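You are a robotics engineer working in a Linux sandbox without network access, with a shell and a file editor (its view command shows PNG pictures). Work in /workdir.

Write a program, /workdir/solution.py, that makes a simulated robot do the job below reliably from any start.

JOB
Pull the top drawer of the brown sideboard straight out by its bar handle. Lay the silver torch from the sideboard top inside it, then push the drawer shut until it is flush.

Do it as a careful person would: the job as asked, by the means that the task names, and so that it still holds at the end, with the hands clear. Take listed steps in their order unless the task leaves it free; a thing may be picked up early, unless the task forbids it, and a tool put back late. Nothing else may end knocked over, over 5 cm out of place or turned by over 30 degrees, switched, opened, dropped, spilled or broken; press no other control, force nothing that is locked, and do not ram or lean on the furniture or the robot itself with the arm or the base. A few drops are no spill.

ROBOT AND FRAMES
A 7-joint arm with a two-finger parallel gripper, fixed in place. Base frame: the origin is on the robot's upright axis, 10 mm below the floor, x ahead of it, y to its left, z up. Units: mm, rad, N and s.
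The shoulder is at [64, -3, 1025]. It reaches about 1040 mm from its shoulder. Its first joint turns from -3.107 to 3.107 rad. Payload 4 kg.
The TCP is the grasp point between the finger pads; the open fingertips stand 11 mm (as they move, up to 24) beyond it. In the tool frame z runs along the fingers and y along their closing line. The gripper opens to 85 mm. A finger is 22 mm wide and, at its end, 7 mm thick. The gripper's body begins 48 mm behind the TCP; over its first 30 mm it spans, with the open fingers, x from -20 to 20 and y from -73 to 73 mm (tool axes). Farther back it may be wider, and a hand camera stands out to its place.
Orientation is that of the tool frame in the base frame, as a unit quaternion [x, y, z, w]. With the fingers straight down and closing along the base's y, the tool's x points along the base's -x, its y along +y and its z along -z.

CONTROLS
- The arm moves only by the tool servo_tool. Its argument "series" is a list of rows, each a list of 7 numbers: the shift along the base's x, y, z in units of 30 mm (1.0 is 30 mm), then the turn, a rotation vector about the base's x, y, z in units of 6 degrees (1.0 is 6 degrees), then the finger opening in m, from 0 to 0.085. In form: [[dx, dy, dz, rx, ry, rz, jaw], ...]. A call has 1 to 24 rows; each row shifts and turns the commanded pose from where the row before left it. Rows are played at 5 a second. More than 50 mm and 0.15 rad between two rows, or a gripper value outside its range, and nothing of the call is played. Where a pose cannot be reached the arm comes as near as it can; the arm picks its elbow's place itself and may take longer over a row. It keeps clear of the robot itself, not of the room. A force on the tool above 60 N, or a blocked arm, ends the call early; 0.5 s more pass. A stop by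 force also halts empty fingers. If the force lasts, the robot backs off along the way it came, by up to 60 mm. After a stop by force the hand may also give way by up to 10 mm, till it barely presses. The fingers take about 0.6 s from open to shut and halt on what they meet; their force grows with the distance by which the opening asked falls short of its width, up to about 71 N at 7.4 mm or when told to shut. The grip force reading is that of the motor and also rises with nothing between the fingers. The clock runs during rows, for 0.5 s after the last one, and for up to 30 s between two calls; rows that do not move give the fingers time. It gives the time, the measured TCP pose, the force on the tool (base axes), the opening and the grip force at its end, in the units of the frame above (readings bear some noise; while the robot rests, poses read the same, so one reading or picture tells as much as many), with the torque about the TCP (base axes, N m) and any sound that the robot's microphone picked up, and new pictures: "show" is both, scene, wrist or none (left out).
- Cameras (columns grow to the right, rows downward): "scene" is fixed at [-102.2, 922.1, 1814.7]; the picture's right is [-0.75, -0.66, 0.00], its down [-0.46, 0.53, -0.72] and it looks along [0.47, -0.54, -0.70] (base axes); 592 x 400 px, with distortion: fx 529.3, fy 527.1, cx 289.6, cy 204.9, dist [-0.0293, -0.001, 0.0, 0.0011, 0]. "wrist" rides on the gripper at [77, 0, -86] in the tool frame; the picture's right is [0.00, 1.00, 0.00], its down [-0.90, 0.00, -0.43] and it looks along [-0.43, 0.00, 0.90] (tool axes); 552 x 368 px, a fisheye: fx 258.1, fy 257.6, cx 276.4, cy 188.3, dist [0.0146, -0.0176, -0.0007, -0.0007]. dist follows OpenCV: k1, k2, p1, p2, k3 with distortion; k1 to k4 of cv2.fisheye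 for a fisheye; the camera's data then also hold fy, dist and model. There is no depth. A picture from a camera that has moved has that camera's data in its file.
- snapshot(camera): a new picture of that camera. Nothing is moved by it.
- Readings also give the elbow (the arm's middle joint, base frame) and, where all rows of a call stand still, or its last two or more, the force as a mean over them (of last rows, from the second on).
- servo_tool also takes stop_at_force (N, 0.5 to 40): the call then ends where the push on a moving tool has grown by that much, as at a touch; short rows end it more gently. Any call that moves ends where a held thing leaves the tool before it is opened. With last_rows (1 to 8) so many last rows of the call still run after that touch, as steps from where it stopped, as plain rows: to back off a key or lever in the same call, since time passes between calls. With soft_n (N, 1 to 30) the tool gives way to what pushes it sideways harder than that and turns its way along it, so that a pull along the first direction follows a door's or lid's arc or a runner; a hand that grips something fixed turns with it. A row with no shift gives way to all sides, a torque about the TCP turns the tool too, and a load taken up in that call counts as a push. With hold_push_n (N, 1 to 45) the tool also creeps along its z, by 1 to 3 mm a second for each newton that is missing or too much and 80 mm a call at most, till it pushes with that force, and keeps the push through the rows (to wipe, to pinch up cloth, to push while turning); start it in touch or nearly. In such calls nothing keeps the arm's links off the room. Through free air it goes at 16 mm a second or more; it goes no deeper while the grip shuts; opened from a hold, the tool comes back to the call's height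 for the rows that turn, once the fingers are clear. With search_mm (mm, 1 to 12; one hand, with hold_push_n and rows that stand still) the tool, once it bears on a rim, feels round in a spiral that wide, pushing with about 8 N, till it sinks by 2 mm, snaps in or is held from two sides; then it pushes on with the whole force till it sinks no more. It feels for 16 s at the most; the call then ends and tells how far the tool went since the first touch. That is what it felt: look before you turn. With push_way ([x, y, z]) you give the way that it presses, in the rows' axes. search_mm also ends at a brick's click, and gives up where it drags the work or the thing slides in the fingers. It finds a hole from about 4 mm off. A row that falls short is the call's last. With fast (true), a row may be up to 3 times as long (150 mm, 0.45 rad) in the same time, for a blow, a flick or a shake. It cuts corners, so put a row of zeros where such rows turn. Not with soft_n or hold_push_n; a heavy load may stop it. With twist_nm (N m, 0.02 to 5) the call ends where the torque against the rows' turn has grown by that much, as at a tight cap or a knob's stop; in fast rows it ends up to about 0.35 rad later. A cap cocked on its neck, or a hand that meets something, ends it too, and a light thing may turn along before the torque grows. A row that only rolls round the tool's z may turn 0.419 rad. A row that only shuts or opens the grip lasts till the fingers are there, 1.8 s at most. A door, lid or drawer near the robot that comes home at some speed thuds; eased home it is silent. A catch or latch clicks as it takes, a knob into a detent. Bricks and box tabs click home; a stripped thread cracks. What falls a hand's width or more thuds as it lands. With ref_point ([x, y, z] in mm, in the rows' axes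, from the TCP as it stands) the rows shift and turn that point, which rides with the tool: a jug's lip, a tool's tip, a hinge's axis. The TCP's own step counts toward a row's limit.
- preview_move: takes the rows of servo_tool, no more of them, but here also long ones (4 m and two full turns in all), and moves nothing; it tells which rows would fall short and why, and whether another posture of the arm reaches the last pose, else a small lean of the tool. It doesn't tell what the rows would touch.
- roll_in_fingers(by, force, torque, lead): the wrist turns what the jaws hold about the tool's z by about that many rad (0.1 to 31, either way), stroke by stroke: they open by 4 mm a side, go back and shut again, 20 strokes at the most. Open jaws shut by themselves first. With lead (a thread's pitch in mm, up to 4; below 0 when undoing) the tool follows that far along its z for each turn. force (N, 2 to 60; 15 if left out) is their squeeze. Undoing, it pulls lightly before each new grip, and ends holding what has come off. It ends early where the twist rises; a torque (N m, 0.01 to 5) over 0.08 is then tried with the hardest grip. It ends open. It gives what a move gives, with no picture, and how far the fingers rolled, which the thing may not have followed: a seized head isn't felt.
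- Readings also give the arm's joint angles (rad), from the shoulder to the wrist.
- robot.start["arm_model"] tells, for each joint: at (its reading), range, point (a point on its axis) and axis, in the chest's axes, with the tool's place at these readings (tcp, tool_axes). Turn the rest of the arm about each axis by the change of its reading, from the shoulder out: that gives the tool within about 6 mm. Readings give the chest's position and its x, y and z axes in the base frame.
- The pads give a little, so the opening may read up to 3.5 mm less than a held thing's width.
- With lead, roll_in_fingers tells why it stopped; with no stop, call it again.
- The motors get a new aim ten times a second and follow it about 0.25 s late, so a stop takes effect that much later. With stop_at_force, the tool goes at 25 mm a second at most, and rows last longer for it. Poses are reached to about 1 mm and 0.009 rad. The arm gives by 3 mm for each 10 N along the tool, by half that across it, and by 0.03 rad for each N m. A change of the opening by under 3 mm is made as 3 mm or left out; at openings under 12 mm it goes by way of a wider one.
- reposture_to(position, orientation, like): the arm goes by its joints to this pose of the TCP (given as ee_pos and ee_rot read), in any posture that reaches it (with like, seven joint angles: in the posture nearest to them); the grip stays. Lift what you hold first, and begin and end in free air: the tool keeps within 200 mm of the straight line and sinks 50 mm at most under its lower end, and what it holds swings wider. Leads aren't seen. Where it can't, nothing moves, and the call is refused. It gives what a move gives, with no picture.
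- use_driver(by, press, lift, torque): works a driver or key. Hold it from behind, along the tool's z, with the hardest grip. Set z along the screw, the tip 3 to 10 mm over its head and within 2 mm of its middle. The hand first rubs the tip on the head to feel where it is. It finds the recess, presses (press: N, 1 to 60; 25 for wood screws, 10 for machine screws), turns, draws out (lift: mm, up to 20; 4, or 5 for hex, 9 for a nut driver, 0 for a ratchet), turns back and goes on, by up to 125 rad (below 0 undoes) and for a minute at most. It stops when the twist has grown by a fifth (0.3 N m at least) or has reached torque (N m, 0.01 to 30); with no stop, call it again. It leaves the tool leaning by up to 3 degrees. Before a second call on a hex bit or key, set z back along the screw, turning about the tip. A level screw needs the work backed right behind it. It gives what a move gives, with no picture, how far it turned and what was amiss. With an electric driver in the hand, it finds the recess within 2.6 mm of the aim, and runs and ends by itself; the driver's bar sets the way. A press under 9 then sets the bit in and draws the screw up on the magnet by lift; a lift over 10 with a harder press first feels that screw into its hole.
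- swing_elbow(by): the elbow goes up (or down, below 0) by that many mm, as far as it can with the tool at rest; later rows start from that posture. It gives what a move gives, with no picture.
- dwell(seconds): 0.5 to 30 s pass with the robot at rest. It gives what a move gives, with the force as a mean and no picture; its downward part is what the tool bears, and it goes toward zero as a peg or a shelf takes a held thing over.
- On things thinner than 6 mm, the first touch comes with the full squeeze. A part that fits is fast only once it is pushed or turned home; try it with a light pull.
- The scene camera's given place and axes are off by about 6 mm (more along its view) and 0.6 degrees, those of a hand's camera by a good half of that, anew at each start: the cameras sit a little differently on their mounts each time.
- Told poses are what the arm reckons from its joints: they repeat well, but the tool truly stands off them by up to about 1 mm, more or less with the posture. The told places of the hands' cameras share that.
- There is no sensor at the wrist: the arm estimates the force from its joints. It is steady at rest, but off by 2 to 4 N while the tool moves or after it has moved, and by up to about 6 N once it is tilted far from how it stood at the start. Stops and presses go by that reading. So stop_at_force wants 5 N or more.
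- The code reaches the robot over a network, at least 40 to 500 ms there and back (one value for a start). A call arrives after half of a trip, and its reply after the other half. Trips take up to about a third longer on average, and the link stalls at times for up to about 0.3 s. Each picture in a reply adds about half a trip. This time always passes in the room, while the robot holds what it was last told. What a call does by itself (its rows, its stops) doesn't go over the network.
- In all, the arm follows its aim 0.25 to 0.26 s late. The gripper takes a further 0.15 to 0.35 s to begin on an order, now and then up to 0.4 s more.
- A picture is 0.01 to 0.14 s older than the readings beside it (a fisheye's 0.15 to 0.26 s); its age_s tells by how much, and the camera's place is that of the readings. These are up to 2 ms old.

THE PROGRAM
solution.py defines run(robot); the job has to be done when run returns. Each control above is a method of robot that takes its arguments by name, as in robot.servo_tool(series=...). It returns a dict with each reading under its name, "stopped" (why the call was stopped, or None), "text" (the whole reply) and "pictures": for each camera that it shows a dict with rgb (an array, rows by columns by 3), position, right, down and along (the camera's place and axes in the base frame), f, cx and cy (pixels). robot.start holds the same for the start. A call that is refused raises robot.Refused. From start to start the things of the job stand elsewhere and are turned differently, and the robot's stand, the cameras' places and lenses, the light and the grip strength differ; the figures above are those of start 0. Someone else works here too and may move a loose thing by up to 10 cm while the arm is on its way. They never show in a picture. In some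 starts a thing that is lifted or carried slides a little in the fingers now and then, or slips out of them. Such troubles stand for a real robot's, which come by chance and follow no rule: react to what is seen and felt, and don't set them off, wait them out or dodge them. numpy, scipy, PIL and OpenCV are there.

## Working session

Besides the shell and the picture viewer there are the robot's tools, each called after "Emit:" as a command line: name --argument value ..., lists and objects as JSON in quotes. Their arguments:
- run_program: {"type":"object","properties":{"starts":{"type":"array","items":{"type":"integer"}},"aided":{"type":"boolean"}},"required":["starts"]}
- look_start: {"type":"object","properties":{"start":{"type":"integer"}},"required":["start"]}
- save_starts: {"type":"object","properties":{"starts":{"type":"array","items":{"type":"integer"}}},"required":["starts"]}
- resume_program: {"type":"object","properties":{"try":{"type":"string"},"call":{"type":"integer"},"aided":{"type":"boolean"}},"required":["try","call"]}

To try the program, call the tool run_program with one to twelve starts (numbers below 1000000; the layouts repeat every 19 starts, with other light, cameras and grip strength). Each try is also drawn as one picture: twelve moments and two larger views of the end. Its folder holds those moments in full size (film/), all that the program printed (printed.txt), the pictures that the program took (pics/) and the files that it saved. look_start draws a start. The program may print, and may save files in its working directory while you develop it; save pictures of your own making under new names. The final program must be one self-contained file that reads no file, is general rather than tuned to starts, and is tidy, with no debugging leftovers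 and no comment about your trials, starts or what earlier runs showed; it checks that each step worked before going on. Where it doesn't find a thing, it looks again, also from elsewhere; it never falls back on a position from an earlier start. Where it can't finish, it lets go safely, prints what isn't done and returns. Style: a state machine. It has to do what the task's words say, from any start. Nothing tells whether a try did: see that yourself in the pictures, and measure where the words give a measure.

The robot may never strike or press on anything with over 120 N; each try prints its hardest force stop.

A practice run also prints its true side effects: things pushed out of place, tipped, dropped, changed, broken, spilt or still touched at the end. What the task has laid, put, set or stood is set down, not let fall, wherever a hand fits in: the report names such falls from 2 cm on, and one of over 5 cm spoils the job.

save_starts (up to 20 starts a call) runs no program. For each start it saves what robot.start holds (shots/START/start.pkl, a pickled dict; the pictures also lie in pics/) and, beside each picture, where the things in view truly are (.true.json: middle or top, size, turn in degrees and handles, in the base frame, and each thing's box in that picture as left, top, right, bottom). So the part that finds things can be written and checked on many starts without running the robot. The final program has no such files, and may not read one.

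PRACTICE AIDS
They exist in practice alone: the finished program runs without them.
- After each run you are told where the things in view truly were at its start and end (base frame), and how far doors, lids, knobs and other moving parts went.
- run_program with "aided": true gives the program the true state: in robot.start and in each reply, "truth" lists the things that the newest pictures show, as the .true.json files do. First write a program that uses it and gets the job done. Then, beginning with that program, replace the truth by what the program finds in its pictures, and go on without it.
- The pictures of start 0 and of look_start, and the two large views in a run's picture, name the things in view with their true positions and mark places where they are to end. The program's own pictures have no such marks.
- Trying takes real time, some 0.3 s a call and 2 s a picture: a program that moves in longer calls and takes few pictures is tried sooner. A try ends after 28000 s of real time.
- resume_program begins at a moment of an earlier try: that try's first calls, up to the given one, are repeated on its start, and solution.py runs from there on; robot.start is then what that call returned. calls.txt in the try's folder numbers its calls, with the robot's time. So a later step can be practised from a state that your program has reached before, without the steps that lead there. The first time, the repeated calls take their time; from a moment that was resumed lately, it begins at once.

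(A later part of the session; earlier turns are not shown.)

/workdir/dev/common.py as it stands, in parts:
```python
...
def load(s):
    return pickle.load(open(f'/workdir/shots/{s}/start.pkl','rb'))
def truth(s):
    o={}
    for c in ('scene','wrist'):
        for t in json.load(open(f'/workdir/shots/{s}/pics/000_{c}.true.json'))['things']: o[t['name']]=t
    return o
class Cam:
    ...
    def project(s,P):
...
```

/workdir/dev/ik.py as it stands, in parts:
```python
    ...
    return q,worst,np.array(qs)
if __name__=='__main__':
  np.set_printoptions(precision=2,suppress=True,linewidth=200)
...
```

Emit:
run_program --starts '[0]' --aided true

```text
start 0: the program ran to its end; ended at 52 s after 20 calls; force stops 0; side effects: none; picture: runs/002_start0/film.png
truly, at the start (base frame, mm): top sideboard drawer middle [790.0, 440.0, 640.0], slid to 0.0 (shut 0.0, open 308.0); torch middle [841.0, 97.0, 832.0], turned -7.0 degrees; pen middle [718.0, 11.0, 815.0], turned -62.0 degrees; usb stick middle [712.0, 131.0, 814.0], turned -22.0 degrees
truly, at the end (base frame, mm): top sideboard drawer middle [523.0, 449.0, 640.0], slid to 267.8 (shut 0.0, open 308.0); torch middle [841.0, 97.0, 832.0], turned -7.0 degrees; top sideboard drawer inside top [580.0, 447.0, 585.0], turned -92.0 degrees; paper cup middle [805.0, 208.0, 866.0], turned -92.0 degrees; usb stick middle [712.0, 131.0, 814.0], turned -22.0 degrees; pen middle [718.0, 11.0, 815.0], turned -62.0 degrees; tumbler middle [758.0, 321.0, 856.0], turned -92.0 degrees; pen pot middle [927.0, -26.0, 859.0], turned -92.0 degrees; lid middle [813.0, 460.0, 1020.0], turned -92.0 degrees; water bottle middle [813.0, 460.0, 916.0], turned -92.0 degrees; duster middle [978.0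, 322.0, 856.0], turned -90.0 degrees
truly, parts that move: top sideboard drawer slides from 0 (shut) to 308 (open) mm: 0 at the start, 0 to 267.8 on the way, 267.8 at the end; middle sideboard drawer slides from 0 (shut) to 308 (open) mm: 0 at the start, 0 to 0 on the way, 0 at the end
 position: [0.0, 0.1, 1024.9]
chest axes: [[1.0, 0.0, -0.0002], [0.0, 1.0, -0.0001], [0.0002, 0.0001, 1.0]]
pull 34.4 [349.1, 454.0, 670.3] [-0.547, 0.572, -0.444, 0.419] F [-0.1, -2.3, -2.2] T [0.49, -0.15, 0.29] 11.2 70.8 [1.778, 1.506, 0.283, 1.501, 1.227, 1.082, 1.803] None
    err [-0.1 -0.1  0. ] 
time_s: 34.4
ee_pos: [349.1, 454.0, 670.3]
ee_rot: [-0.547, 0.572, -0.444, 0.419]
ft_force: [-0.1, -2.3, -2.2]
torque: [0.49, -0.15, 0.29]
finger_gap: 11.2
grip_force: 70.8
joint angles: [1.778, 1.506, 0.283, 1.501, 1.227, 1.082, 1.803]
elbow: [-21.1, 411.9, 1050.2]
joints allow a turn about the tool's z of: [1.222, -1.222]
chest position: [0.0, 0.0, 1024.9]
chest axes: [[1.0, 0.0, -0.0001], [0.0, 1.0, 0.0], [0.0001, 0.0, 1.0]]
grip 35.8 [347.6, 455.7, 671.7] [-0.55, 0.57, -0.442, 0.422] F [-3.9, 0.8, -1.1] T [0.17, 0.1, -0.17] 44.8 0.0 [1.784, 1.504, 0.284, 1.506, 1.236, 1.079, 1.799] None
back 37.0 [289.1, 457.1, 687.1] [-0.549, 0.57, -0.443, 0.42] F [-4.1, -0.5, -1.5] T [0.17, -0.02, 0.07] 44.8 0.1 [1.861, 1.461, 0.22, 1.51, 1.159, 1.169, 1.831] None
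    err [-0.6 -0.6 -0.1] 
up 39.5 [289.9, 457.0, 987.5] [-0.551, 0.571, -0.442, 0.418] F [-4.6, 0.1, -2.5] T [0.05, -0.18, -0.24] 84.8 0.1 [1.881, 0.785, 0.258, 1.759, 1.168, 1.314, 2.239] None
    err [ 0.8 -0.1  0.4] 
over 43.3 [469.2, 450.6, 973.3] [-0.685, 0.714, -0.105, 0.102] F [0.8, -1.4, 1.3] T [0.2, 0.19, 0.02] 84.8 0.0 [0.449, 1.243, -1.787, 1.189, 1.642, 1.922, 3.061] None
    err [-50.9   1.1   3.3] 16.84
over 44.4 [471.5, 449.9, 967.5] [-0.683, 0.717, -0.102, 0.097] F [-0.2, 0.0, 2.1] T [0.03, 0.2, 0.04] 84.8 0.0 [0.443, 1.25, -1.782, 1.183, 1.637, 1.915, 3.061] None
    err [-48.6   0.4 147.5] 16.2
over 45.5 [471.7, 449.8, 967.4] [-0.683, 0.717, -0.102, 0.097] F [-0.2, 0.2, 2.0] T [0.02, 0.22, 0.05] 84.8 0.0 [0.443, 1.25, -1.782, 1.183, 1.637, 1.915, 3.061] None
    err [-48.4   0.3 -32.6] 16.2
top 46.4 [474.2, 444.8, 968.1] [-0.682, 0.718, -0.102, 0.097] F [0.6, -0.2, 0.1] T [0.13, 0.24, 0.01] 84.8 0.2 [0.433, 1.258, -1.803, 1.192, 1.651, 1.929, 3.065] None
    err [-251.6  402.8  -81.9] 16.21
top 47.5 [480.0, 435.5, 967.5] [-0.677, 0.723, -0.099, 0.097] F [-0.1, 0.5, 0.7] T [0.04, 0.12, -0.1] 84.8 0.0 [0.419, 1.297, -1.874, 1.21, 1.705, 1.976, 3.058] None
    err [-325.8  396.3  -32.5] 16.03
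top 51.5 [735.8, 123.2, 992.6] [-0.142, 0.989, -0.024, 0.025] F [-0.7, -0.1, 1.3] T [-0.02, 0.09, -0.08] 84.8 0.0 [0.098, 1.216, -1.751, 0.278, 1.705, 1.922, 3.056] None
    err [-70.   84.   -7.4] 18.78
```

```bash
cd /workdir/runs/002_start0; ls . pics film; cat calls.txt | cut -c1-200; grep -v '^chest\|^elbow' printed.txt | head -70
```

```text
.:
calls.txt
film
film.png
pics
printed.txt
solution.py

film:
00_0s.png
01_15s.png
02_21s.png
03_22s.png
04_28s.png
05_30s.png
06_34s.png
07_37s.png
08_44s.png
09_46s.png
10_51s.png
11_52s.png

pics:
000_scene.json
000_scene.png
000_wrist.json
000_wrist.png
004_wrist.json
004_wrist.png
005_scene.json
005_scene.png
005_wrist.json
005_wrist.png
006_scene.json
006_scene.png
006_wrist.json
006_wrist.png
007_scene.json
007_scene.png
007_wrist.json
007_wrist.png
008_scene.json
008_scene.png
008_wrist.json
008_wrist.png
009_scene.json
009_scene.png
009_wrist.json
009_wrist.png
010_scene.json
010_scene.png
010_wrist.json
010_wrist.png
011_scene.json
011_scene.png
011_wrist.json
011_wrist.png
012_scene.json
012_scene.png
012_wrist.json
012_wrist.png
014_scene.json
014_scene.png
014_wrist.json
014_wrist.png
016_scene.json
016_scene.png
016_wrist.json
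016_wrist.png
017_scene.json
017_scene.png
017_wrist.json
017_wrist.png
019_scene.json
019_scene.png
019_wrist.json
019_wrist.png
020_scene.json
020_scene.png
020_wrist.json
020_wrist.png
021_scene.json
021_scene.png
021_wrist.json
021_wrist.png
1 1.2 s servo_tool
2 15.1 s reposture_to
3 15.3 s snapshot
4 18.7 s servo_tool
5 20.7 s servo_tool
6 22.3 s servo_tool
7 25.9 s servo_tool
8 27.7 s servo_tool
9 29.8 s servo_tool
10 32.1 s servo_tool
11 34.4 s servo_tool
12 35.8 s servo_tool
13 37.0 s servo_tool
14 39.5 s servo_tool
15 43.3 s servo_tool
16 44.4 s servo_tool
17 45.5 s servo_tool
18 46.4 s servo_tool
19 47.5 s servo_tool
20 51.5 s servo_tool
up 1.2 [379.3, -23.6, 1100.1] [-0.002, 1.0, 0.0, 0.004] F [2.1, 1.5, 0.2] T [-0.13, 0.34, -0.13] 85.2 0.0 [1.222, 0.487, 1.953, 1.7, -0.456, 1.623, -2.393] None
    err [-0.7  0.2  0.1] 
rep 15.1 [299.7, 400.2, 1050.1] [0.001, 1.0, -0.002, 0.0] F [1.8, -0.3, 1.0] T [0.1, 0.27, -0.11] 85.2 0.1 [1.059, 0.384, 0.045, 1.365, -0.016, 1.396, 2.126] None
time_s: 15.1
ee_pos: [299.7, 400.2, 1050.1]
ee_rot: [0.001, 1.0, -0.002, 0.0]
ft_force: [1.8, -0.3, 1.0]
torque: [0.1, 0.27, -0.11]
finger_gap: 85.2
grip_force: 0.1
joint angles: [1.059, 0.384, 0.045, 1.365, -0.016, 1.396, 2.126]
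dict_keys(['stopped', 'text', 'taken', 'truth', 'pictures']) taken
look1 18.7 [369.7, 455.4, 869.6] [-0.644, 0.663, -0.275, 0.264] F [-2.1, -1.9, -0.6] T [0.39, -0.08, 0.13] 85.2 0.0 [1.417, 0.728, 0.066, 1.759, 1.079, 0.85, 2.487] None
    err [-0.5  0.6 -0.4] 0.39
look2 20.7 [427.5, 451.7, 722.0] [-0.549, 0.573, -0.438, 0.422] F [-4.7, -0.6, -1.3] T [0.23, 0.03, 0.02] 85.2 0.0 [1.698, 1.408, 0.417, 1.606, 1.344, 0.923, 1.792] None
    err [ 0.6 -1.1  0.2] 0.35
pre 22.3 [551.8, 449.3, 686.9] [-0.552, 0.57, -0.437, 0.424] F [-5.2, -0.7, -0.8] T [0.04, 0.05, 0.17] 45.2 0.0 [1.494, 1.532, 0.525, 1.44, 1.489, 0.784, 1.772] None
    err [-0.6  0.9 -1.2] 0.23
in 25.9 [617.5, 444.8, 671.7] [-0.552, 0.57, -0.437, 0.424] F [-6.3, -0.4, -0.4] T [0.05, 0.06, 0.07] 45.2 0.0 [1.37, 1.588, 0.562, 1.311, 1.534, 0.735, 1.799] None
    err [ 0.4 -1.3  0.9] 0.23
time_s: 25.9
ee_pos: [617.5, 444.8, 671.7]
ee_rot: [-0.552, 0.57, -0.437, 0.424]
ft_force: [-6.3, -0.4, -0.4]
torque: [0.05, 0.06, 0.07]
finger_gap: 45.2
grip_force: 0.0
joint angles: [1.37, 1.588, 0.562, 1.311, 1.534, 0.735, 1.799]
joints allow a turn about the tool's z of: [6.283, -1.222]
grip 27.7 [616.8, 445.0, 670.3] [-0.553, 0.569, -0.437, 0.424] F [-6.6, 0.7, -0.1] T [-0.17, 0.08, -0.34] 11.2 70.5 [1.37, 1.592, 0.56, 1.309, 1.534, 0.737, 1.799] None
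time_s: 27.7
ee_pos: [616.8, 445.0, 670.3]
ee_rot: [-0.553, 0.569, -0.437, 0.424]
ft_force: [-6.6, 0.7, -0.1]
mean force: [-6.08, -0.15, -0.33]
torque: [-0.17, 0.08, -0.34]
finger_gap: 11.2
grip_force: 70.5
joint angles: [1.37, 1.592, 0.56, 1.309, 1.534, 0.737, 1.799]
joints allow a turn about the tool's z of: [6.283, -1.222]
pull 29.8 [528.9, 448.0, 670.4] [-0.549, 0.572, -0.442, 0.42] F [1.2, -1.0, -0.2] T [0.57, 0.08, 0.37] 11.6 70.6 [1.515, 1.557, 0.482, 1.426, 1.449, 0.838, 1.784] None
    err [ 2.  -0.2  0.1] 
time_s: 29.8
ee_pos: [528.9, 448.0, 670.4]
ee_rot: [-0.549, 0.572, -0.442, 0.42]
ft_force: [1.2, -1.0, -0.2]
torque: [0.57, 0.08, 0.37]
finger_gap: 11.6
grip_force: 70.6
joint angles: [1.515, 1.557, 0.482, 1.426, 1.449, 0.838, 1.784]
joints allow a turn about the tool's z of: [5.934, -1.222]
pull 32.1 [439.1, 450.9, 670.3] [-0.548, 0.572, -0.443, 0.42] F [2.1, -0.5, -0.9] T [0.6, -0.06, 0.36] 11.2 70.4 [1.653, 1.527, 0.387, 1.492, 1.346, 0.953, 1.782] None
    err [ 0.1 -0.3 -0.1] 
time_s: 32.1
ee_pos: [439.1, 450.9, 670.3]
ee_rot: [-0.548, 0.572, -0.443, 0.42]
ft_force: [2.1, -0.5, -0.9]
torque: [0.6, -0.06, 0.36]
finger_gap: 11.2
grip_force: 70.4
joint angles: [1.653, 1.527, 0.387, 1.492, 1.346, 0.953, 1.782]
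joints allow a turn about the tool's z of: [2.967, -1.222]
pull 34.4 [349.1, 454.0, 670.3] [-0.547, 0.572, -0.444, 0.419] F [-0.1, -2.3, -2.2] T [0.49, -0.15, 0.29] 11.2 70.8 [1.778, 1.506, 0.283, 1.501, 1.227, 1.082, 1.803] None
    err [-0.1 -0.1  0. ] 
time_s: 34.4
ee_pos: [349.1, 454.0, 670.3]
ee_rot: [-0.547, 0.572, -0.444, 0.419]
ft_force: [-0.1, -2.3, -2.2]
torque: [0.49, -0.15, 0.29]
finger_gap: 11.2
```

View /workdir/runs/002_start0/film.png

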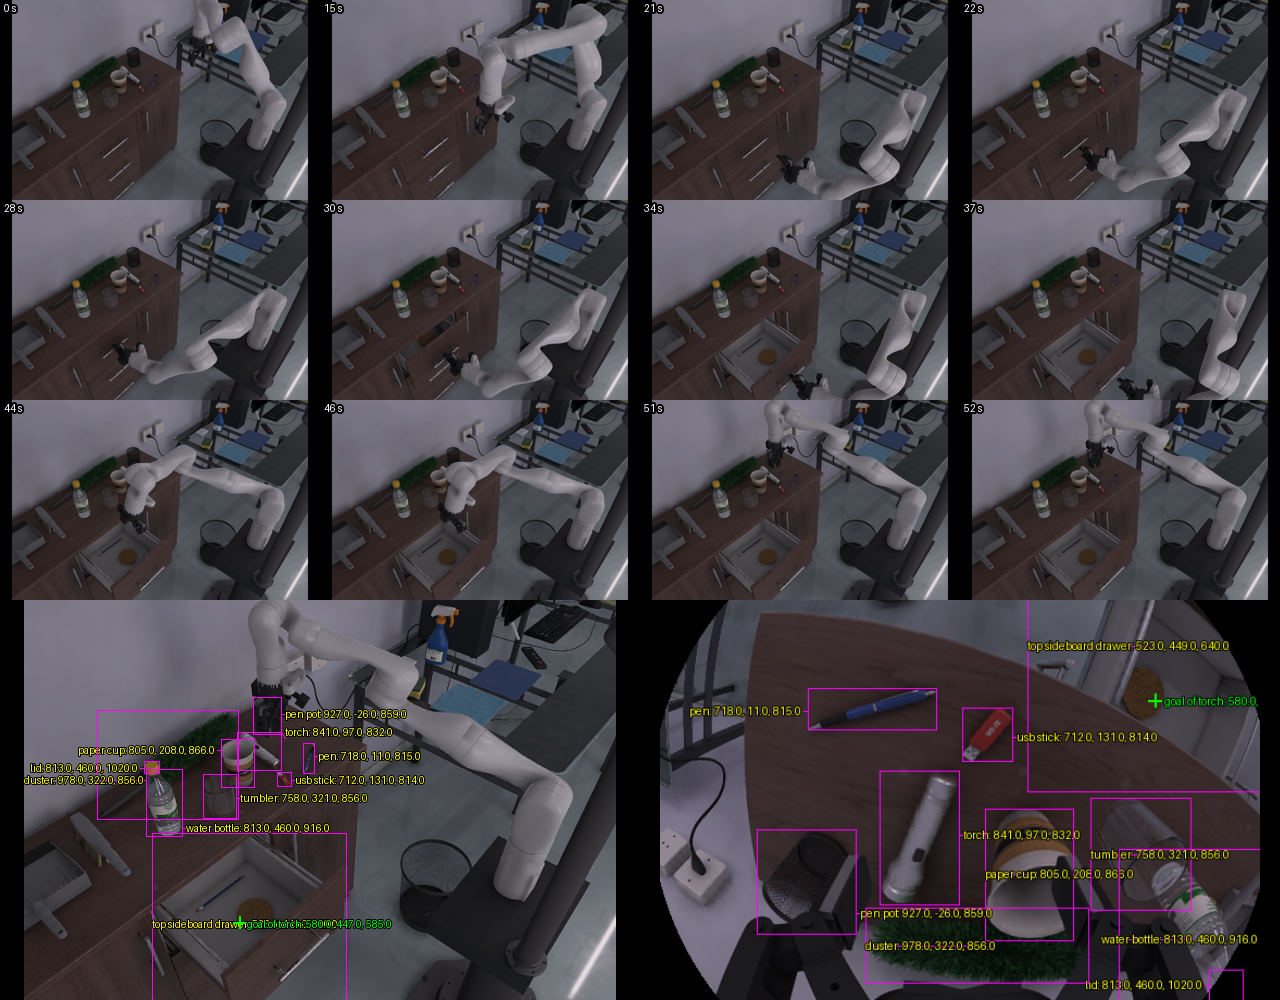

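```bash
cd /workdir/dev; cat > mont.py <<'E'
import sys,cv2,numpy as np
def mont(files,out,cols=3,gain=1.4,scale=1):
    ims=[]
    for f in files:
        im=cv2.imread(f) if isinstance(f,str) else f[...,::-1]
        im=np.clip(im*float(gain),0,255).astype(np.uint8)
        if scale!=1: im=cv2.resize(im,None,fx=scale,fy=scale,interpolation=cv2.INTER_CUBIC if scale>1 else cv2.INTER_AREA)
        im=np.ascontiguousarray(im)
        if isinstance(f,str): cv2.putText(im,'/'.join(f.split('/')[-3::2]),(3,12),0,0.4,(0,255,255))
        ims.append(im)
    H=max(i.shape[0] for i in ims);W=max(i.shape[1] for i in ims);R=-(-len(ims)//cols)
    o=np.zeros((H*R,W*cols,3),np.uint8)
    for k,i in enumerate(ims): o[k//cols*H:k//cols*H+i.shape[0],k%cols*W:k%cols*W+i.shape[1]]=i
    cv2.imwrite(out,o)
if __name__=='__main__': mont(sys.argv[2:],'/workdir/pics/m.png',int(sys.argv[1]))
E
P=/workdir/runs/002_start0/pics; python3 mont.py 3 $P/{004,005,006,007,009,012,014,016}_wrist.png $P/014_scene.png
```

```text
(no output)
```

View /workdir/pics/m.png

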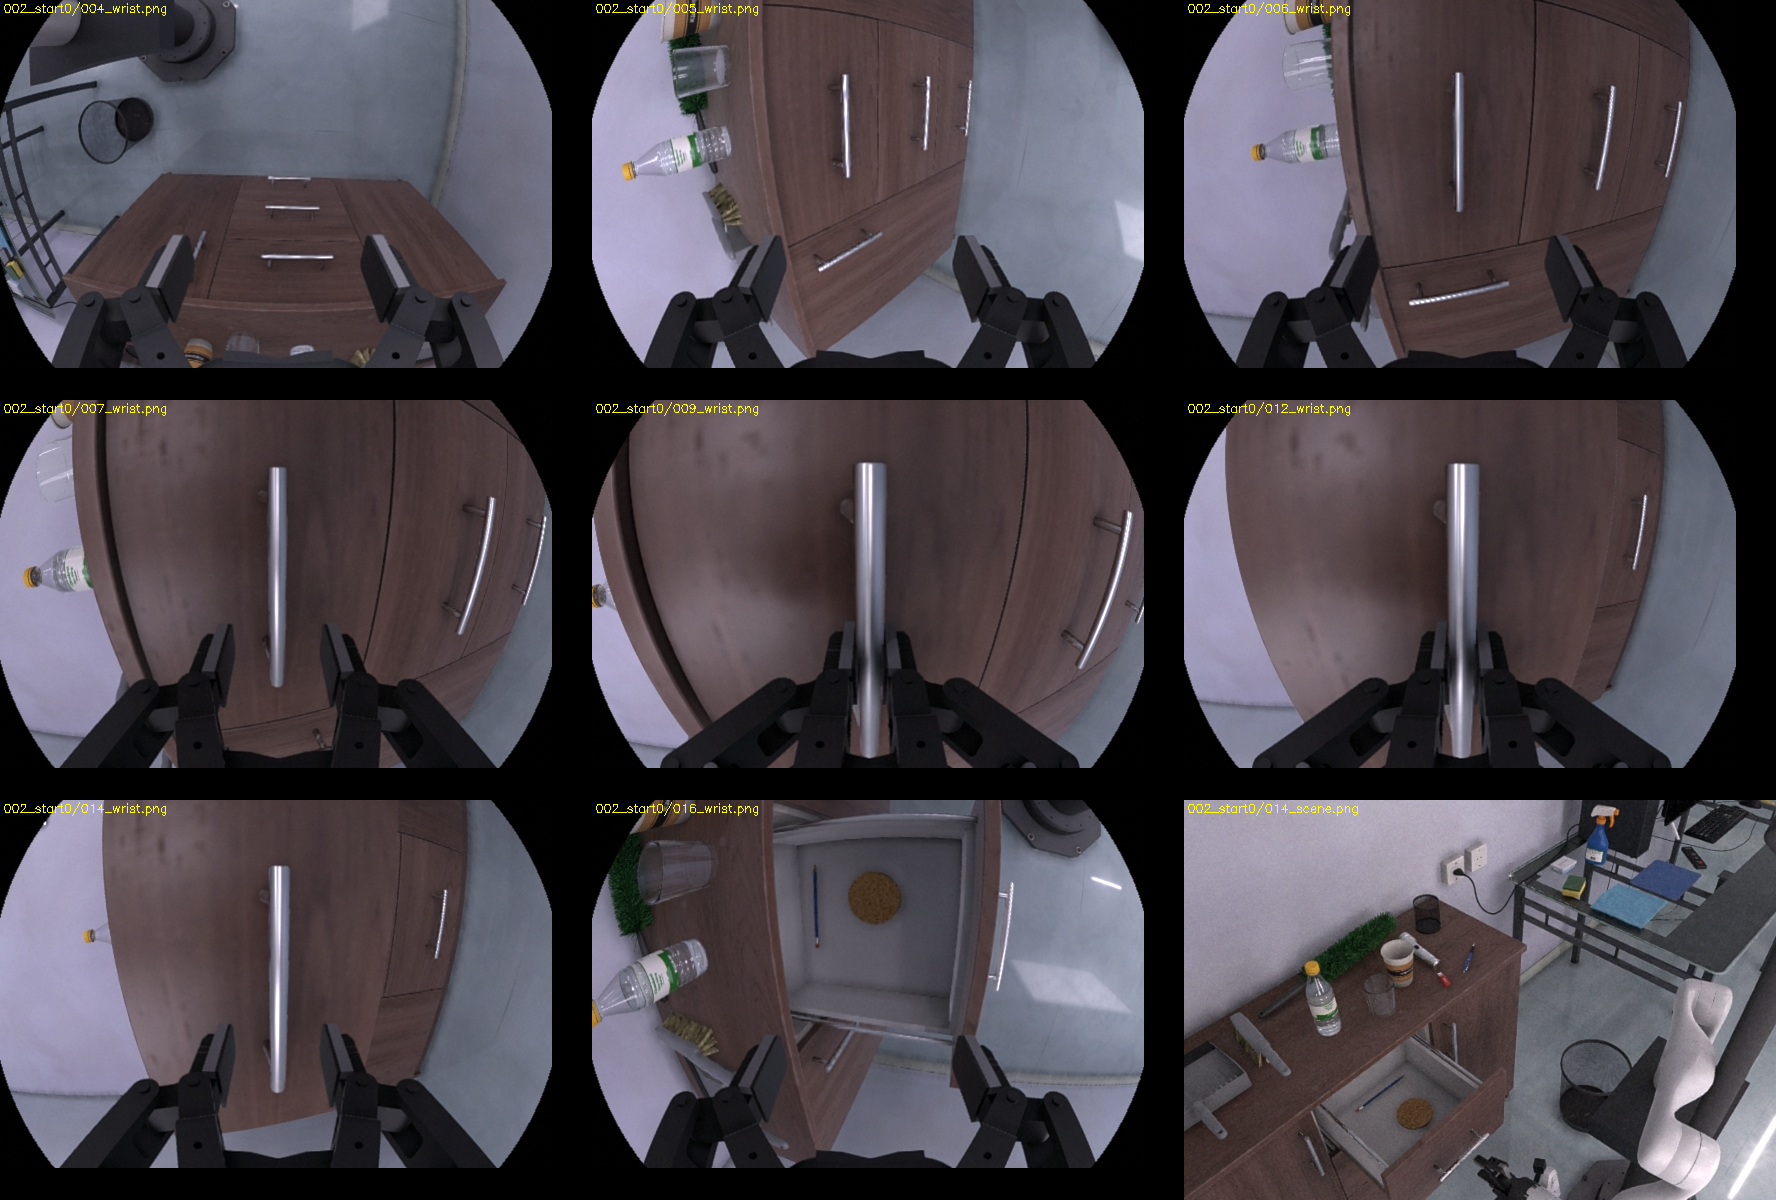

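```bash
cd /workdir/dev; cat > t2.py <<'E'
from common import *
from mont import mont
ims=[]
for s,pl in ((2,'xz'),(16,'xz'),(15,'xz'),(14,'xz'),(18,'yz'),(7,'yz'),(17,'yz'),(10,'yz')):
    d=load(s);cam=Cam(d['pictures']['scene']);O=Rot.from_quat(d['ee_rot']).as_matrix();p=np.array(d['ee_pos'])
    A,Z=np.meshgrid(np.arange(-140,140,.6),np.arange(-300,40,.6))
    P=p+A[...,None]*O[:,0 if pl=='xz' else 1]+Z[...,None]*O[:,2]
    uv=cam.project(P).astype(np.float32);im=cv2.remap(cam.rgb,uv[...,0],uv[...,1],cv2.INTER_CUBIC)
    im=(255*(im/255.)**.55).astype(np.uint8)
    for a in range(-100,140,50):
        x=int((a+140)/.6);cv2.line(im,(x,0),(x,600),(255,255,0));cv2.putText(im,str(a),(x,560),0,0.4,(255,0,0))
    for z in range(-250,40,50):
        y=int((z+300)/.6);cv2.line(im,(0,y),(600,y),(255,255,0));cv2.putText(im,str(z),(0,y),0,0.4,(255,0,0))
    ims.append(im)
mont(ims,'/workdir/pics/m.png',4,1)
E
python3 t2.py
```

```text
(no output)
```

View /workdir/pics/m.png

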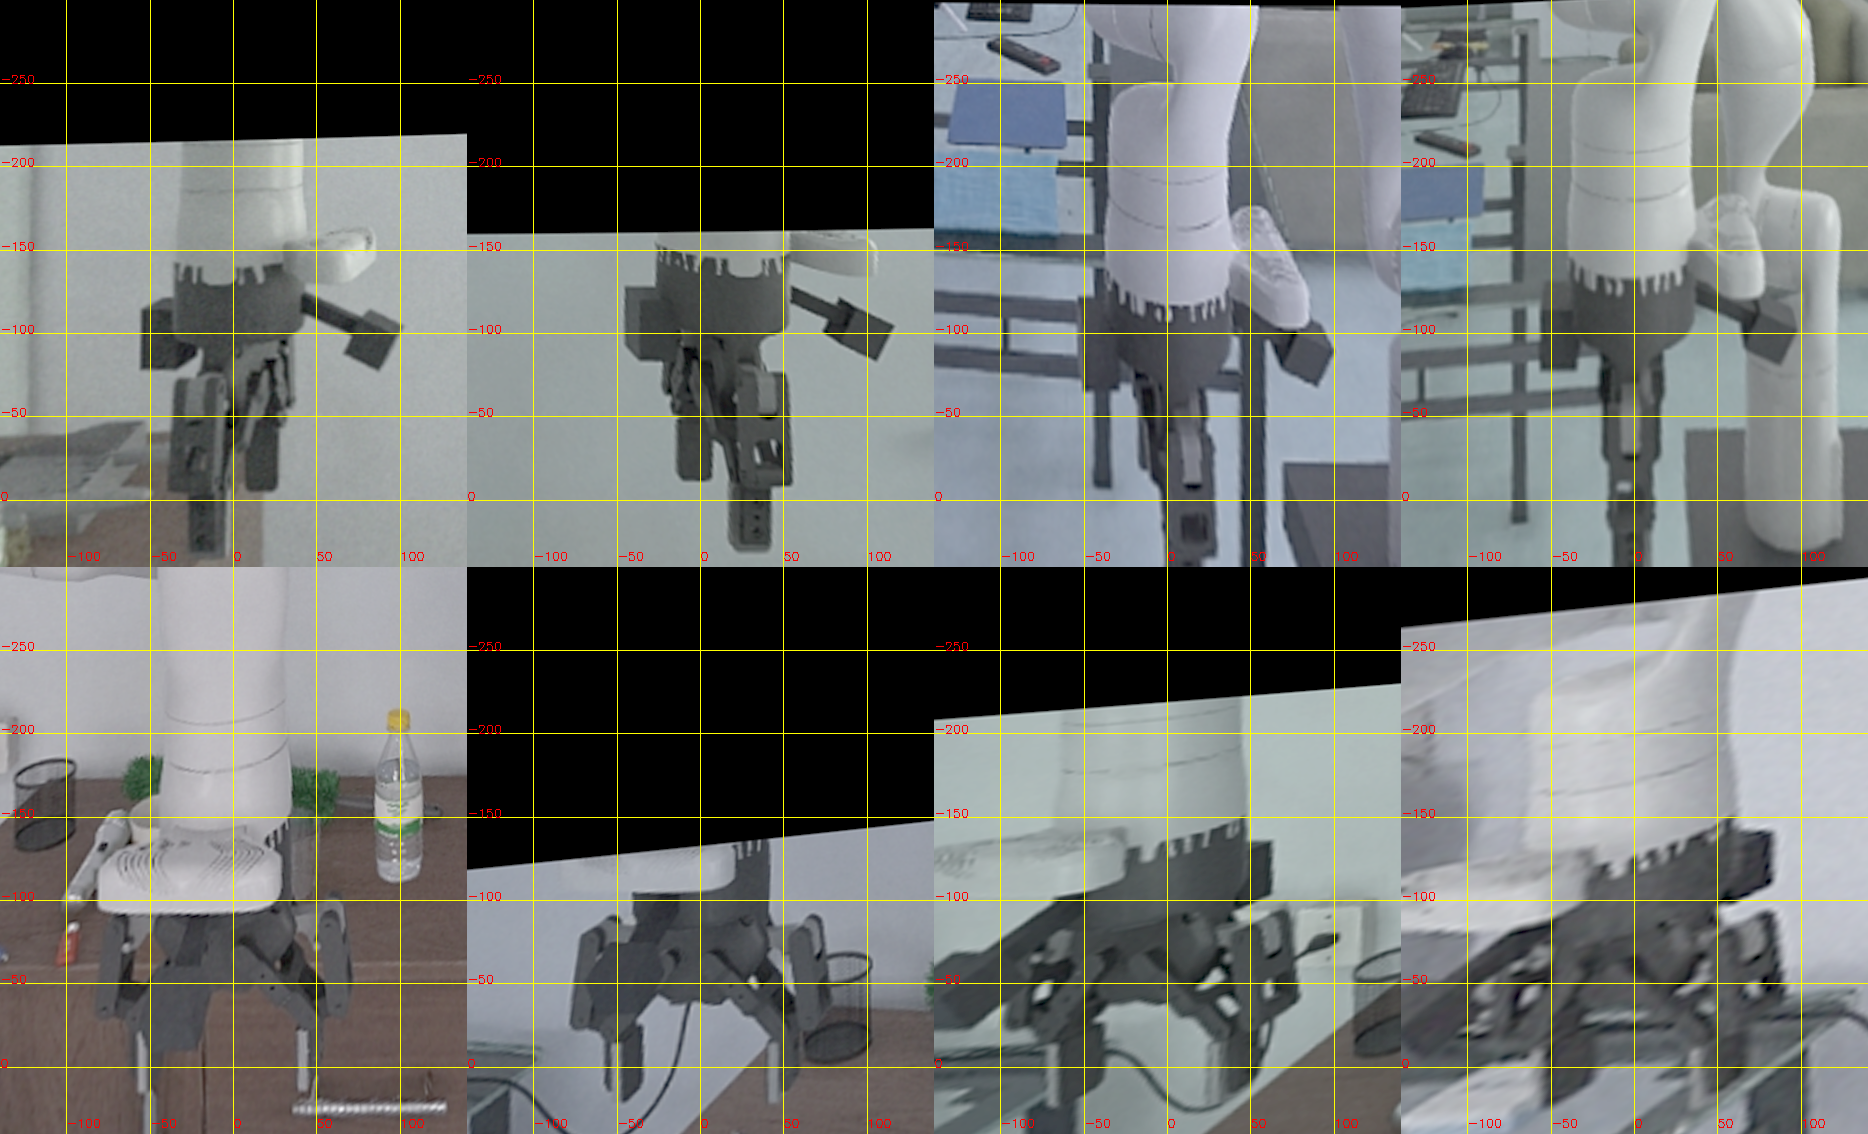

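Emit:
save_starts --starts '[19,20,21,22,23,24,25,26,27,28,29,30,31,32,33,34,35,36,37,38]'

```text
shots/19: start.pkl, pics/000_scene.true.json, pics/000_wrist.true.json
shots/20: start.pkl, pics/000_scene.true.json, pics/000_wrist.true.json
shots/21: start.pkl, pics/000_scene.true.json, pics/000_wrist.true.json
shots/22: start.pkl, pics/000_scene.true.json, pics/000_wrist.true.json
shots/23: start.pkl, pics/000_scene.true.json, pics/000_wrist.true.json
shots/24: start.pkl, pics/000_scene.true.json, pics/000_wrist.true.json
shots/25: start.pkl, pics/000_scene.true.json, pics/000_wrist.true.json
shots/26: start.pkl, pics/000_scene.true.json, pics/000_wrist.true.json
shots/27: start.pkl, pics/000_scene.true.json, pics/000_wrist.true.json
shots/28: start.pkl, pics/000_scene.true.json, pics/000_wrist.true.json
shots/29: start.pkl, pics/000_scene.true.json, pics/000_wrist.true.json
shots/30: start.pkl, pics/000_scene.true.json, pics/000_wrist.true.json
shots/31: start.pkl, pics/000_scene.true.json, pics/000_wrist.true.json
shots/32: start.pkl, pics/000_scene.true.json, pics/000_wrist.true.json
shots/33: start.pkl, pics/000_scene.true.json, pics/000_wrist.true.json
shots/34: start.pkl, pics/000_scene.true.json, pics/000_wrist.true.json
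shots/35: start.pkl, pics/000_scene.true.json, pics/000_wrist.true.json
shots/36: start.pkl, pics/000_scene.true.json, pics/000_wrist.true.json
shots/37: start.pkl, pics/000_scene.true.json, pics/000_wrist.true.json
shots/38: start.pkl, pics/000_scene.true.json, pics/000_wrist.true.json
```

```bash
cd /workdir/dev; python3 -c "
from common import *
for s in range(19,39):
    T=truth(s);D=T['top sideboard drawer'];t=T.get('torch');D0=truth(s%19)
    print(s,D['now'],D['handles'],D0['top sideboard drawer']['handles'],t and (t['centre'],t['yaw'],t['size']),D0['torch']['centre'])
"
cd /workdir; cat > solution.py <<'E'
import numpy as np, json
from scipy.spatial.transform import Rotation as Rot
UP=np.array([0,0,1.])
def tool(z,x):
    z=np.array(z,float);z/=np.linalg.norm(z);x=np.array(x,float);x-=z*(x@z);x/=np.linalg.norm(x);return np.c_[x,np.cross(z,x),z]
def lean(d,deg): return d*np.sin(np.radians(deg))-UP*np.cos(np.radians(deg))
class Arm:
    def __init__(s,robot):
        s.robot=robot;s.r=robot.start;s.jaw=85.;s.rec=[];s.T={};s.note('start',s.r)
    @property
    def pos(s): return np.array(s.r['ee_pos'])
    @property
    def rot(s): return Rot.from_quat(s.r['ee_rot']).as_matrix()
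    def note(s,tag,r):
        if r.get('pictures'):
            for t in r.get('truth',[]): s.T[t['name']]=t
            s.rec.append(dict(tag=tag,pictures=r['pictures'],truth=dict(s.T),now=[t['name'] for t in r.get('truth',[])],**{k:s.r[k] for k in('ee_pos','ee_rot','finger_gap')}))
    def log(s,tag):
        r=s.r;print(tag,r['time_s'],r['ee_pos'],'F',r['ft_force'],'T',r['torque'],r['finger_gap'],r['grip_force'],r['joint angles'],r['stopped'],[l for l in r['text'].split('\n') if 'sound' in l or 'hear' in l])
        s.note(tag,r)
    def move(s,p,O=None,step=40,turn=0.13,jaw=None,tag='',show=None,**kw):
        if jaw is not None: s.jaw=jaw
        d=np.array(p)-s.pos;rv=np.zeros(3) if O is None else Rot.from_matrix(O@s.rot.T).as_rotvec()
        n=int(max(1,np.ceil(np.linalg.norm(d)/step),np.ceil(np.linalg.norm(rv)/turn)))
        rows=[[*(d/n/30),*(np.degrees(rv)/n/6),s.jaw/1000] for _ in range(n)]
        if show: rows+=[[0]*6+[s.jaw/1000]]*2
        for i in range(0,len(rows),24):
            k=dict(kw)
            if show and i+24>=len(rows): k['show']=show
            s.r=s.robot.servo_tool(series=[[float(a) for a in r] for r in rows[i:i+24]],**k)
            if s.r['stopped']: break
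        s.log(tag)
        if np.linalg.norm(s.pos-p)>3: print('    ERR',(s.pos-p).round(1), '' if O is None else np.degrees(Rot.from_matrix(O@s.rot.T).magnitude()).round(2))
        return s.r
    def grip(s,jaw,show=None,tag='grip',**kw):
        s.jaw=jaw;s.r=s.robot.servo_tool(series=[[0,0,0,0,0,0,jaw/1000]],**({'show':show} if show else {}),**kw);s.log(tag);return s.r
    def snap(s,tag,c='wrist'):
        s.note(tag,s.robot.snapshot(camera=c))
def run(robot):
    a=Arm(robot)
    try: job(a,robot)
    finally:
        import pickle;pickle.dump(a.rec,open('rec.pkl','wb'))
def job(a,robot):
    T=a.T;X=np.array([1.,0,0]);Y=np.array([0,1.,0])
    D=T['top sideboard drawer'];h=np.array(D['handles'][0]);u=np.array(D['centre'])-h;u[2]=0;u/=np.linalg.norm(u);v=np.cross(UP,u)
    top=h[2]+140
    B=lambda a_,b_,c_: h+a_*u+b_*v+(c_+140)*UP
    a.move([min(a.pos[0],330),a.pos[1],1100],tag='up')
    a.r=robot.reposture_to(position=[280,480,1000],orientation=list(Rot.from_matrix(tool(lean(X,35),Y)).as_quat()),like=[1.3,0.4,0,1.6,0.8,0.9,-0.5]);a.log('rep')
    a.snap('survey')
    z=lean(u,75);O=tool(z,v)
    a.move(h-220*u+130*UP,tool(lean(u,60),v),tag='look1',show='wrist')
    a.move(h-70*z,O,tag='pre',jaw=45,show='wrist')
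    a.move(h-2*z,O,tag='in',step=10,stop_at_force=10,show='wrist')
    a.grip(0,soft_n=4,show='wrist',tag='gripbar')
    a.move(a.pos-20*u,step=5,tag='pull',soft_n=8)
    a.move(a.pos-265*u,step=15,tag='pull',soft_n=8)
    ph=a.pos
    a.grip(45)
    a.move(a.pos-60*z,tag='back',show='wrist')
    a.move(a.pos+260*UP,tool(lean(u,45),v),tag='up',jaw=85)
    a.move(B(-110,40,130),tool(-UP,v),tag='drawer1',show='wrist')
    a.move(B(-110,-60,130),tool(-UP,v),tag='drawer2',show='wrist')
    a.move(B(-20,-270,200),tool(lean(u,20),v),tag='top1',show='wrist')
    a.move(B(190,-400,190),tool(lean(u,35),v),tag='top2',show='both')
    t=T['torch'];g=np.array(t['handles'][0]);c=np.array(t['centre']);ax=np.array([np.cos(np.radians(t['yaw'])),np.sin(np.radians(t['yaw'])),0])
    if ax@(u+v)<0: ax=-ax
    rad=np.array([g[0]-60,g[1],0]);rad/=np.linalg.norm(rad)
    side=np.cross(UP,ax)
    roll=0
    for deg in range(0,40,2):
        z=lean(rad,deg)
        if abs(ax@u)>.7:
            cup=np.array(T['paper cup']['centre']) if 'paper cup' in T else g+999
            if abs((cup-g)@side)<125: z=z+np.tan(np.radians(12))*side*np.sign((cup-g)@side)
            z/=np.linalg.norm(z)
            if deg<14: continue
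        if max(np.linalg.norm(g+12*UP-(310+k)*z-[60,0,1025]) for k in(0,50,100))<722: break
    y=np.cross(z,ax);O=tool(z,ax)
    print('lean',deg,z.round(2))
    a.move(g+170*UP-40*z,O,tag='hover1',show='wrist')
    t=T['torch'];g2=np.array(t['handles'][0]);print('moved',g2-g);g=g2
    a.move(g-90*z,O,tag='hover2',show='wrist',jaw=54)
    t=T['torch'];g2=np.array(t['handles'][0]);print('moved',g2-g)
    if np.linalg.norm(g2-g)>5: return
    a.move(g-14*z,O,tag='down',step=10,stop_at_force=8,show='wrist')
    a.grip(0,show='wrist',tag='griptorch')
    a.move(a.pos-40*z,step=10,tag='lift',show='wrist');
    a.move(a.pos-120*z,step=20,tag='lift2',show='wrist');
    Rz=Rot.from_rotvec(UP*np.arctan2(np.cross(ax,v)[2],ax@v)).as_matrix()
    O2=Rz@O
    a.move(B(40,-220,170),O2,step=25,turn=.1,tag='carry',show='wrist')
    a.move(B(-110,70,150),O2,step=25,tag='carry2',show='wrist')
    z=O2[:,2];z2=z-u*(z@u);O3=tool(z2,O2[:,0])
    a.move(B(-110,70,-160),O3,step=25,tag='lower',show='wrist')
    a.move(B(-110,70,-220),step=4,tag='touch',stop_at_force=6,show='both')
    a.grip(54,tag='release',show='wrist')
    a.move(a.pos+100*UP,tag='clear',show='wrist')
    a.move(B(-110,40,130),tool(-UP,v),tag='drawer3',show='wrist',jaw=85)
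    z=lean(u,75);O=tool(z,v)
    a.move(ph-70*z+260*UP,tool(lean(u,45),v),tag='out',jaw=45)
    a.move(ph-70*z,O,tag='pre2',show='wrist')
    a.move(ph,O,tag='in2',step=10,stop_at_force=10)
    a.grip(0,soft_n=4)
    a.move(h-25*u,step=15,tag='push',soft_n=8)
    a.move(h+10*u,step=3,tag='push',stop_at_force=25)
    a.grip(45)
    a.move(a.pos-70*z,tag='back2',show='wrist')
    a.move(h-220*u+130*UP,tool(lean(u,60),v),tag='end',show='wrist')
E
```

```text
19 0.0 [[620.0, 446.0, 670.0]] [[620.0, 446.0, 670.0]] ([841.0, 97.0, 832.0], -7.0, [167.0, 44.0, 44.0]) [841.0, 97.0, 832.0]
20 0.0 [[556.0, 555.0, 652.0]] [[556.0, 555.0, 652.0]] ([861.0, 156.0, 814.0], -94.0, [167.0, 44.0, 44.0]) [861.0, 156.0, 814.0]
21 0.0 [[615.0, 413.0, 653.0]] [[615.0, 413.0, 653.0]] ([803.0, 35.0, 815.0], -12.0, [167.0, 44.0, 44.0]) [803.0, 35.0, 815.0]
22 0.0 [[579.0, 496.0, 668.0]] [[579.0, 496.0, 668.0]] ([792.0, -11.0, 831.0], 102.0, [167.0, 44.0, 44.0]) [792.0, -11.0, 831.0]
23 0.0 [[631.0, 440.0, 661.0]] [[631.0, 440.0, 661.0]] ([772.0, -7.0, 824.0], -81.0, [167.0, 44.0, 44.0]) [772.0, -7.0, 824.0]
24 0.0 [[601.0, 465.0, 650.0]] [[601.0, 465.0, 650.0]] ([848.0, 1.0, 813.0], 83.0, [167.0, 44.0, 44.0]) [848.0, 1.0, 813.0]
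25 0.0 [[546.0, 484.0, 652.0]] [[546.0, 484.0, 652.0]] ([797.0, 62.0, 814.0], -2.0, [167.0, 44.0, 44.0]) [797.0, 62.0, 814.0]
26 0.0 [[471.0, 583.0, 667.0]] [[471.0, 583.0, 667.0]] ([574.0, 132.0, 830.0], 94.0, [167.0, 44.0, 44.0]) [574.0, 132.0, 830.0]
27 0.0 [[602.0, 415.0, 653.0]] [[602.0, 415.0, 653.0]] ([805.0, -43.0, 815.0], -9.0, [167.0, 44.0, 44.0]) [805.0, -43.0, 815.0]
28 0.0 [[649.0, 414.0, 661.0]] [[649.0, 414.0, 661.0]] ([880.0, -4.0, 823.0], -11.0, [167.0, 44.0, 44.0]) [880.0, -4.0, 823.0]
29 0.0 [[648.0, 381.0, 668.0]] [[648.0, 381.0, 668.0]] ([803.0, -177.0, 830.0], 85.0, [167.0, 44.0, 44.0]) [803.0, -177.0, 830.0]
30 0.0 [[537.0, 523.0, 661.0]] [[537.0, 523.0, 661.0]] ([751.0, 100.0, 823.0], -78.0, [167.0, 44.0, 44.0]) [751.0, 100.0, 823.0]
31 0.0 [[625.0, 463.0, 651.0]] [[625.0, 463.0, 651.0]] ([667.0, 128.0, 813.0], -82.0, [167.0, 44.0, 44.0]) [667.0, 128.0, 813.0]
32 0.0 [[570.0, 485.0, 670.0]] [[570.0, 485.0, 670.0]] ([817.0, 2.0, 832.0], -105.0, [167.0, 44.0, 44.0]) [817.0, 2.0, 832.0]
33 0.0 [[520.0, 548.0, 655.0]] [[520.0, 548.0, 655.0]] ([805.0, 50.0, 817.0], -80.0, [167.0, 44.0, 44.0]) [805.0, 50.0, 817.0]
34 0.0 [[630.0, 450.0, 660.0]] [[630.0, 450.0, 660.0]] ([783.0, 39.0, 823.0], -12.0, [167.0, 44.0, 44.0]) [783.0, 39.0, 823.0]
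35 0.0 [[515.0, 542.0, 652.0]] [[515.0, 542.0, 652.0]] ([824.0, 178.0, 814.0], 0.0, [167.0, 44.0, 44.0]) [824.0, 178.0, 814.0]
36 0.0 [[652.0, 445.0, 666.0]] [[652.0, 445.0, 666.0]] ([799.0, 38.0, 828.0], -11.0, [167.0, 44.0, 44.0]) [799.0, 38.0, 828.0]
37 0.0 [[537.0, 470.0, 661.0]] [[537.0, 470.0, 661.0]] ([721.0, 79.0, 823.0], -5.0, [167.0, 44.0, 44.0]) [721.0, 79.0, 823.0]
38 0.0 [[620.0, 446.0, 670.0]] [[620.0, 446.0, 670.0]] ([841.0, 97.0, 832.0], -7.0, [167.0, 44.0, 44.0]) [841.0, 97.0, 832.0]
```

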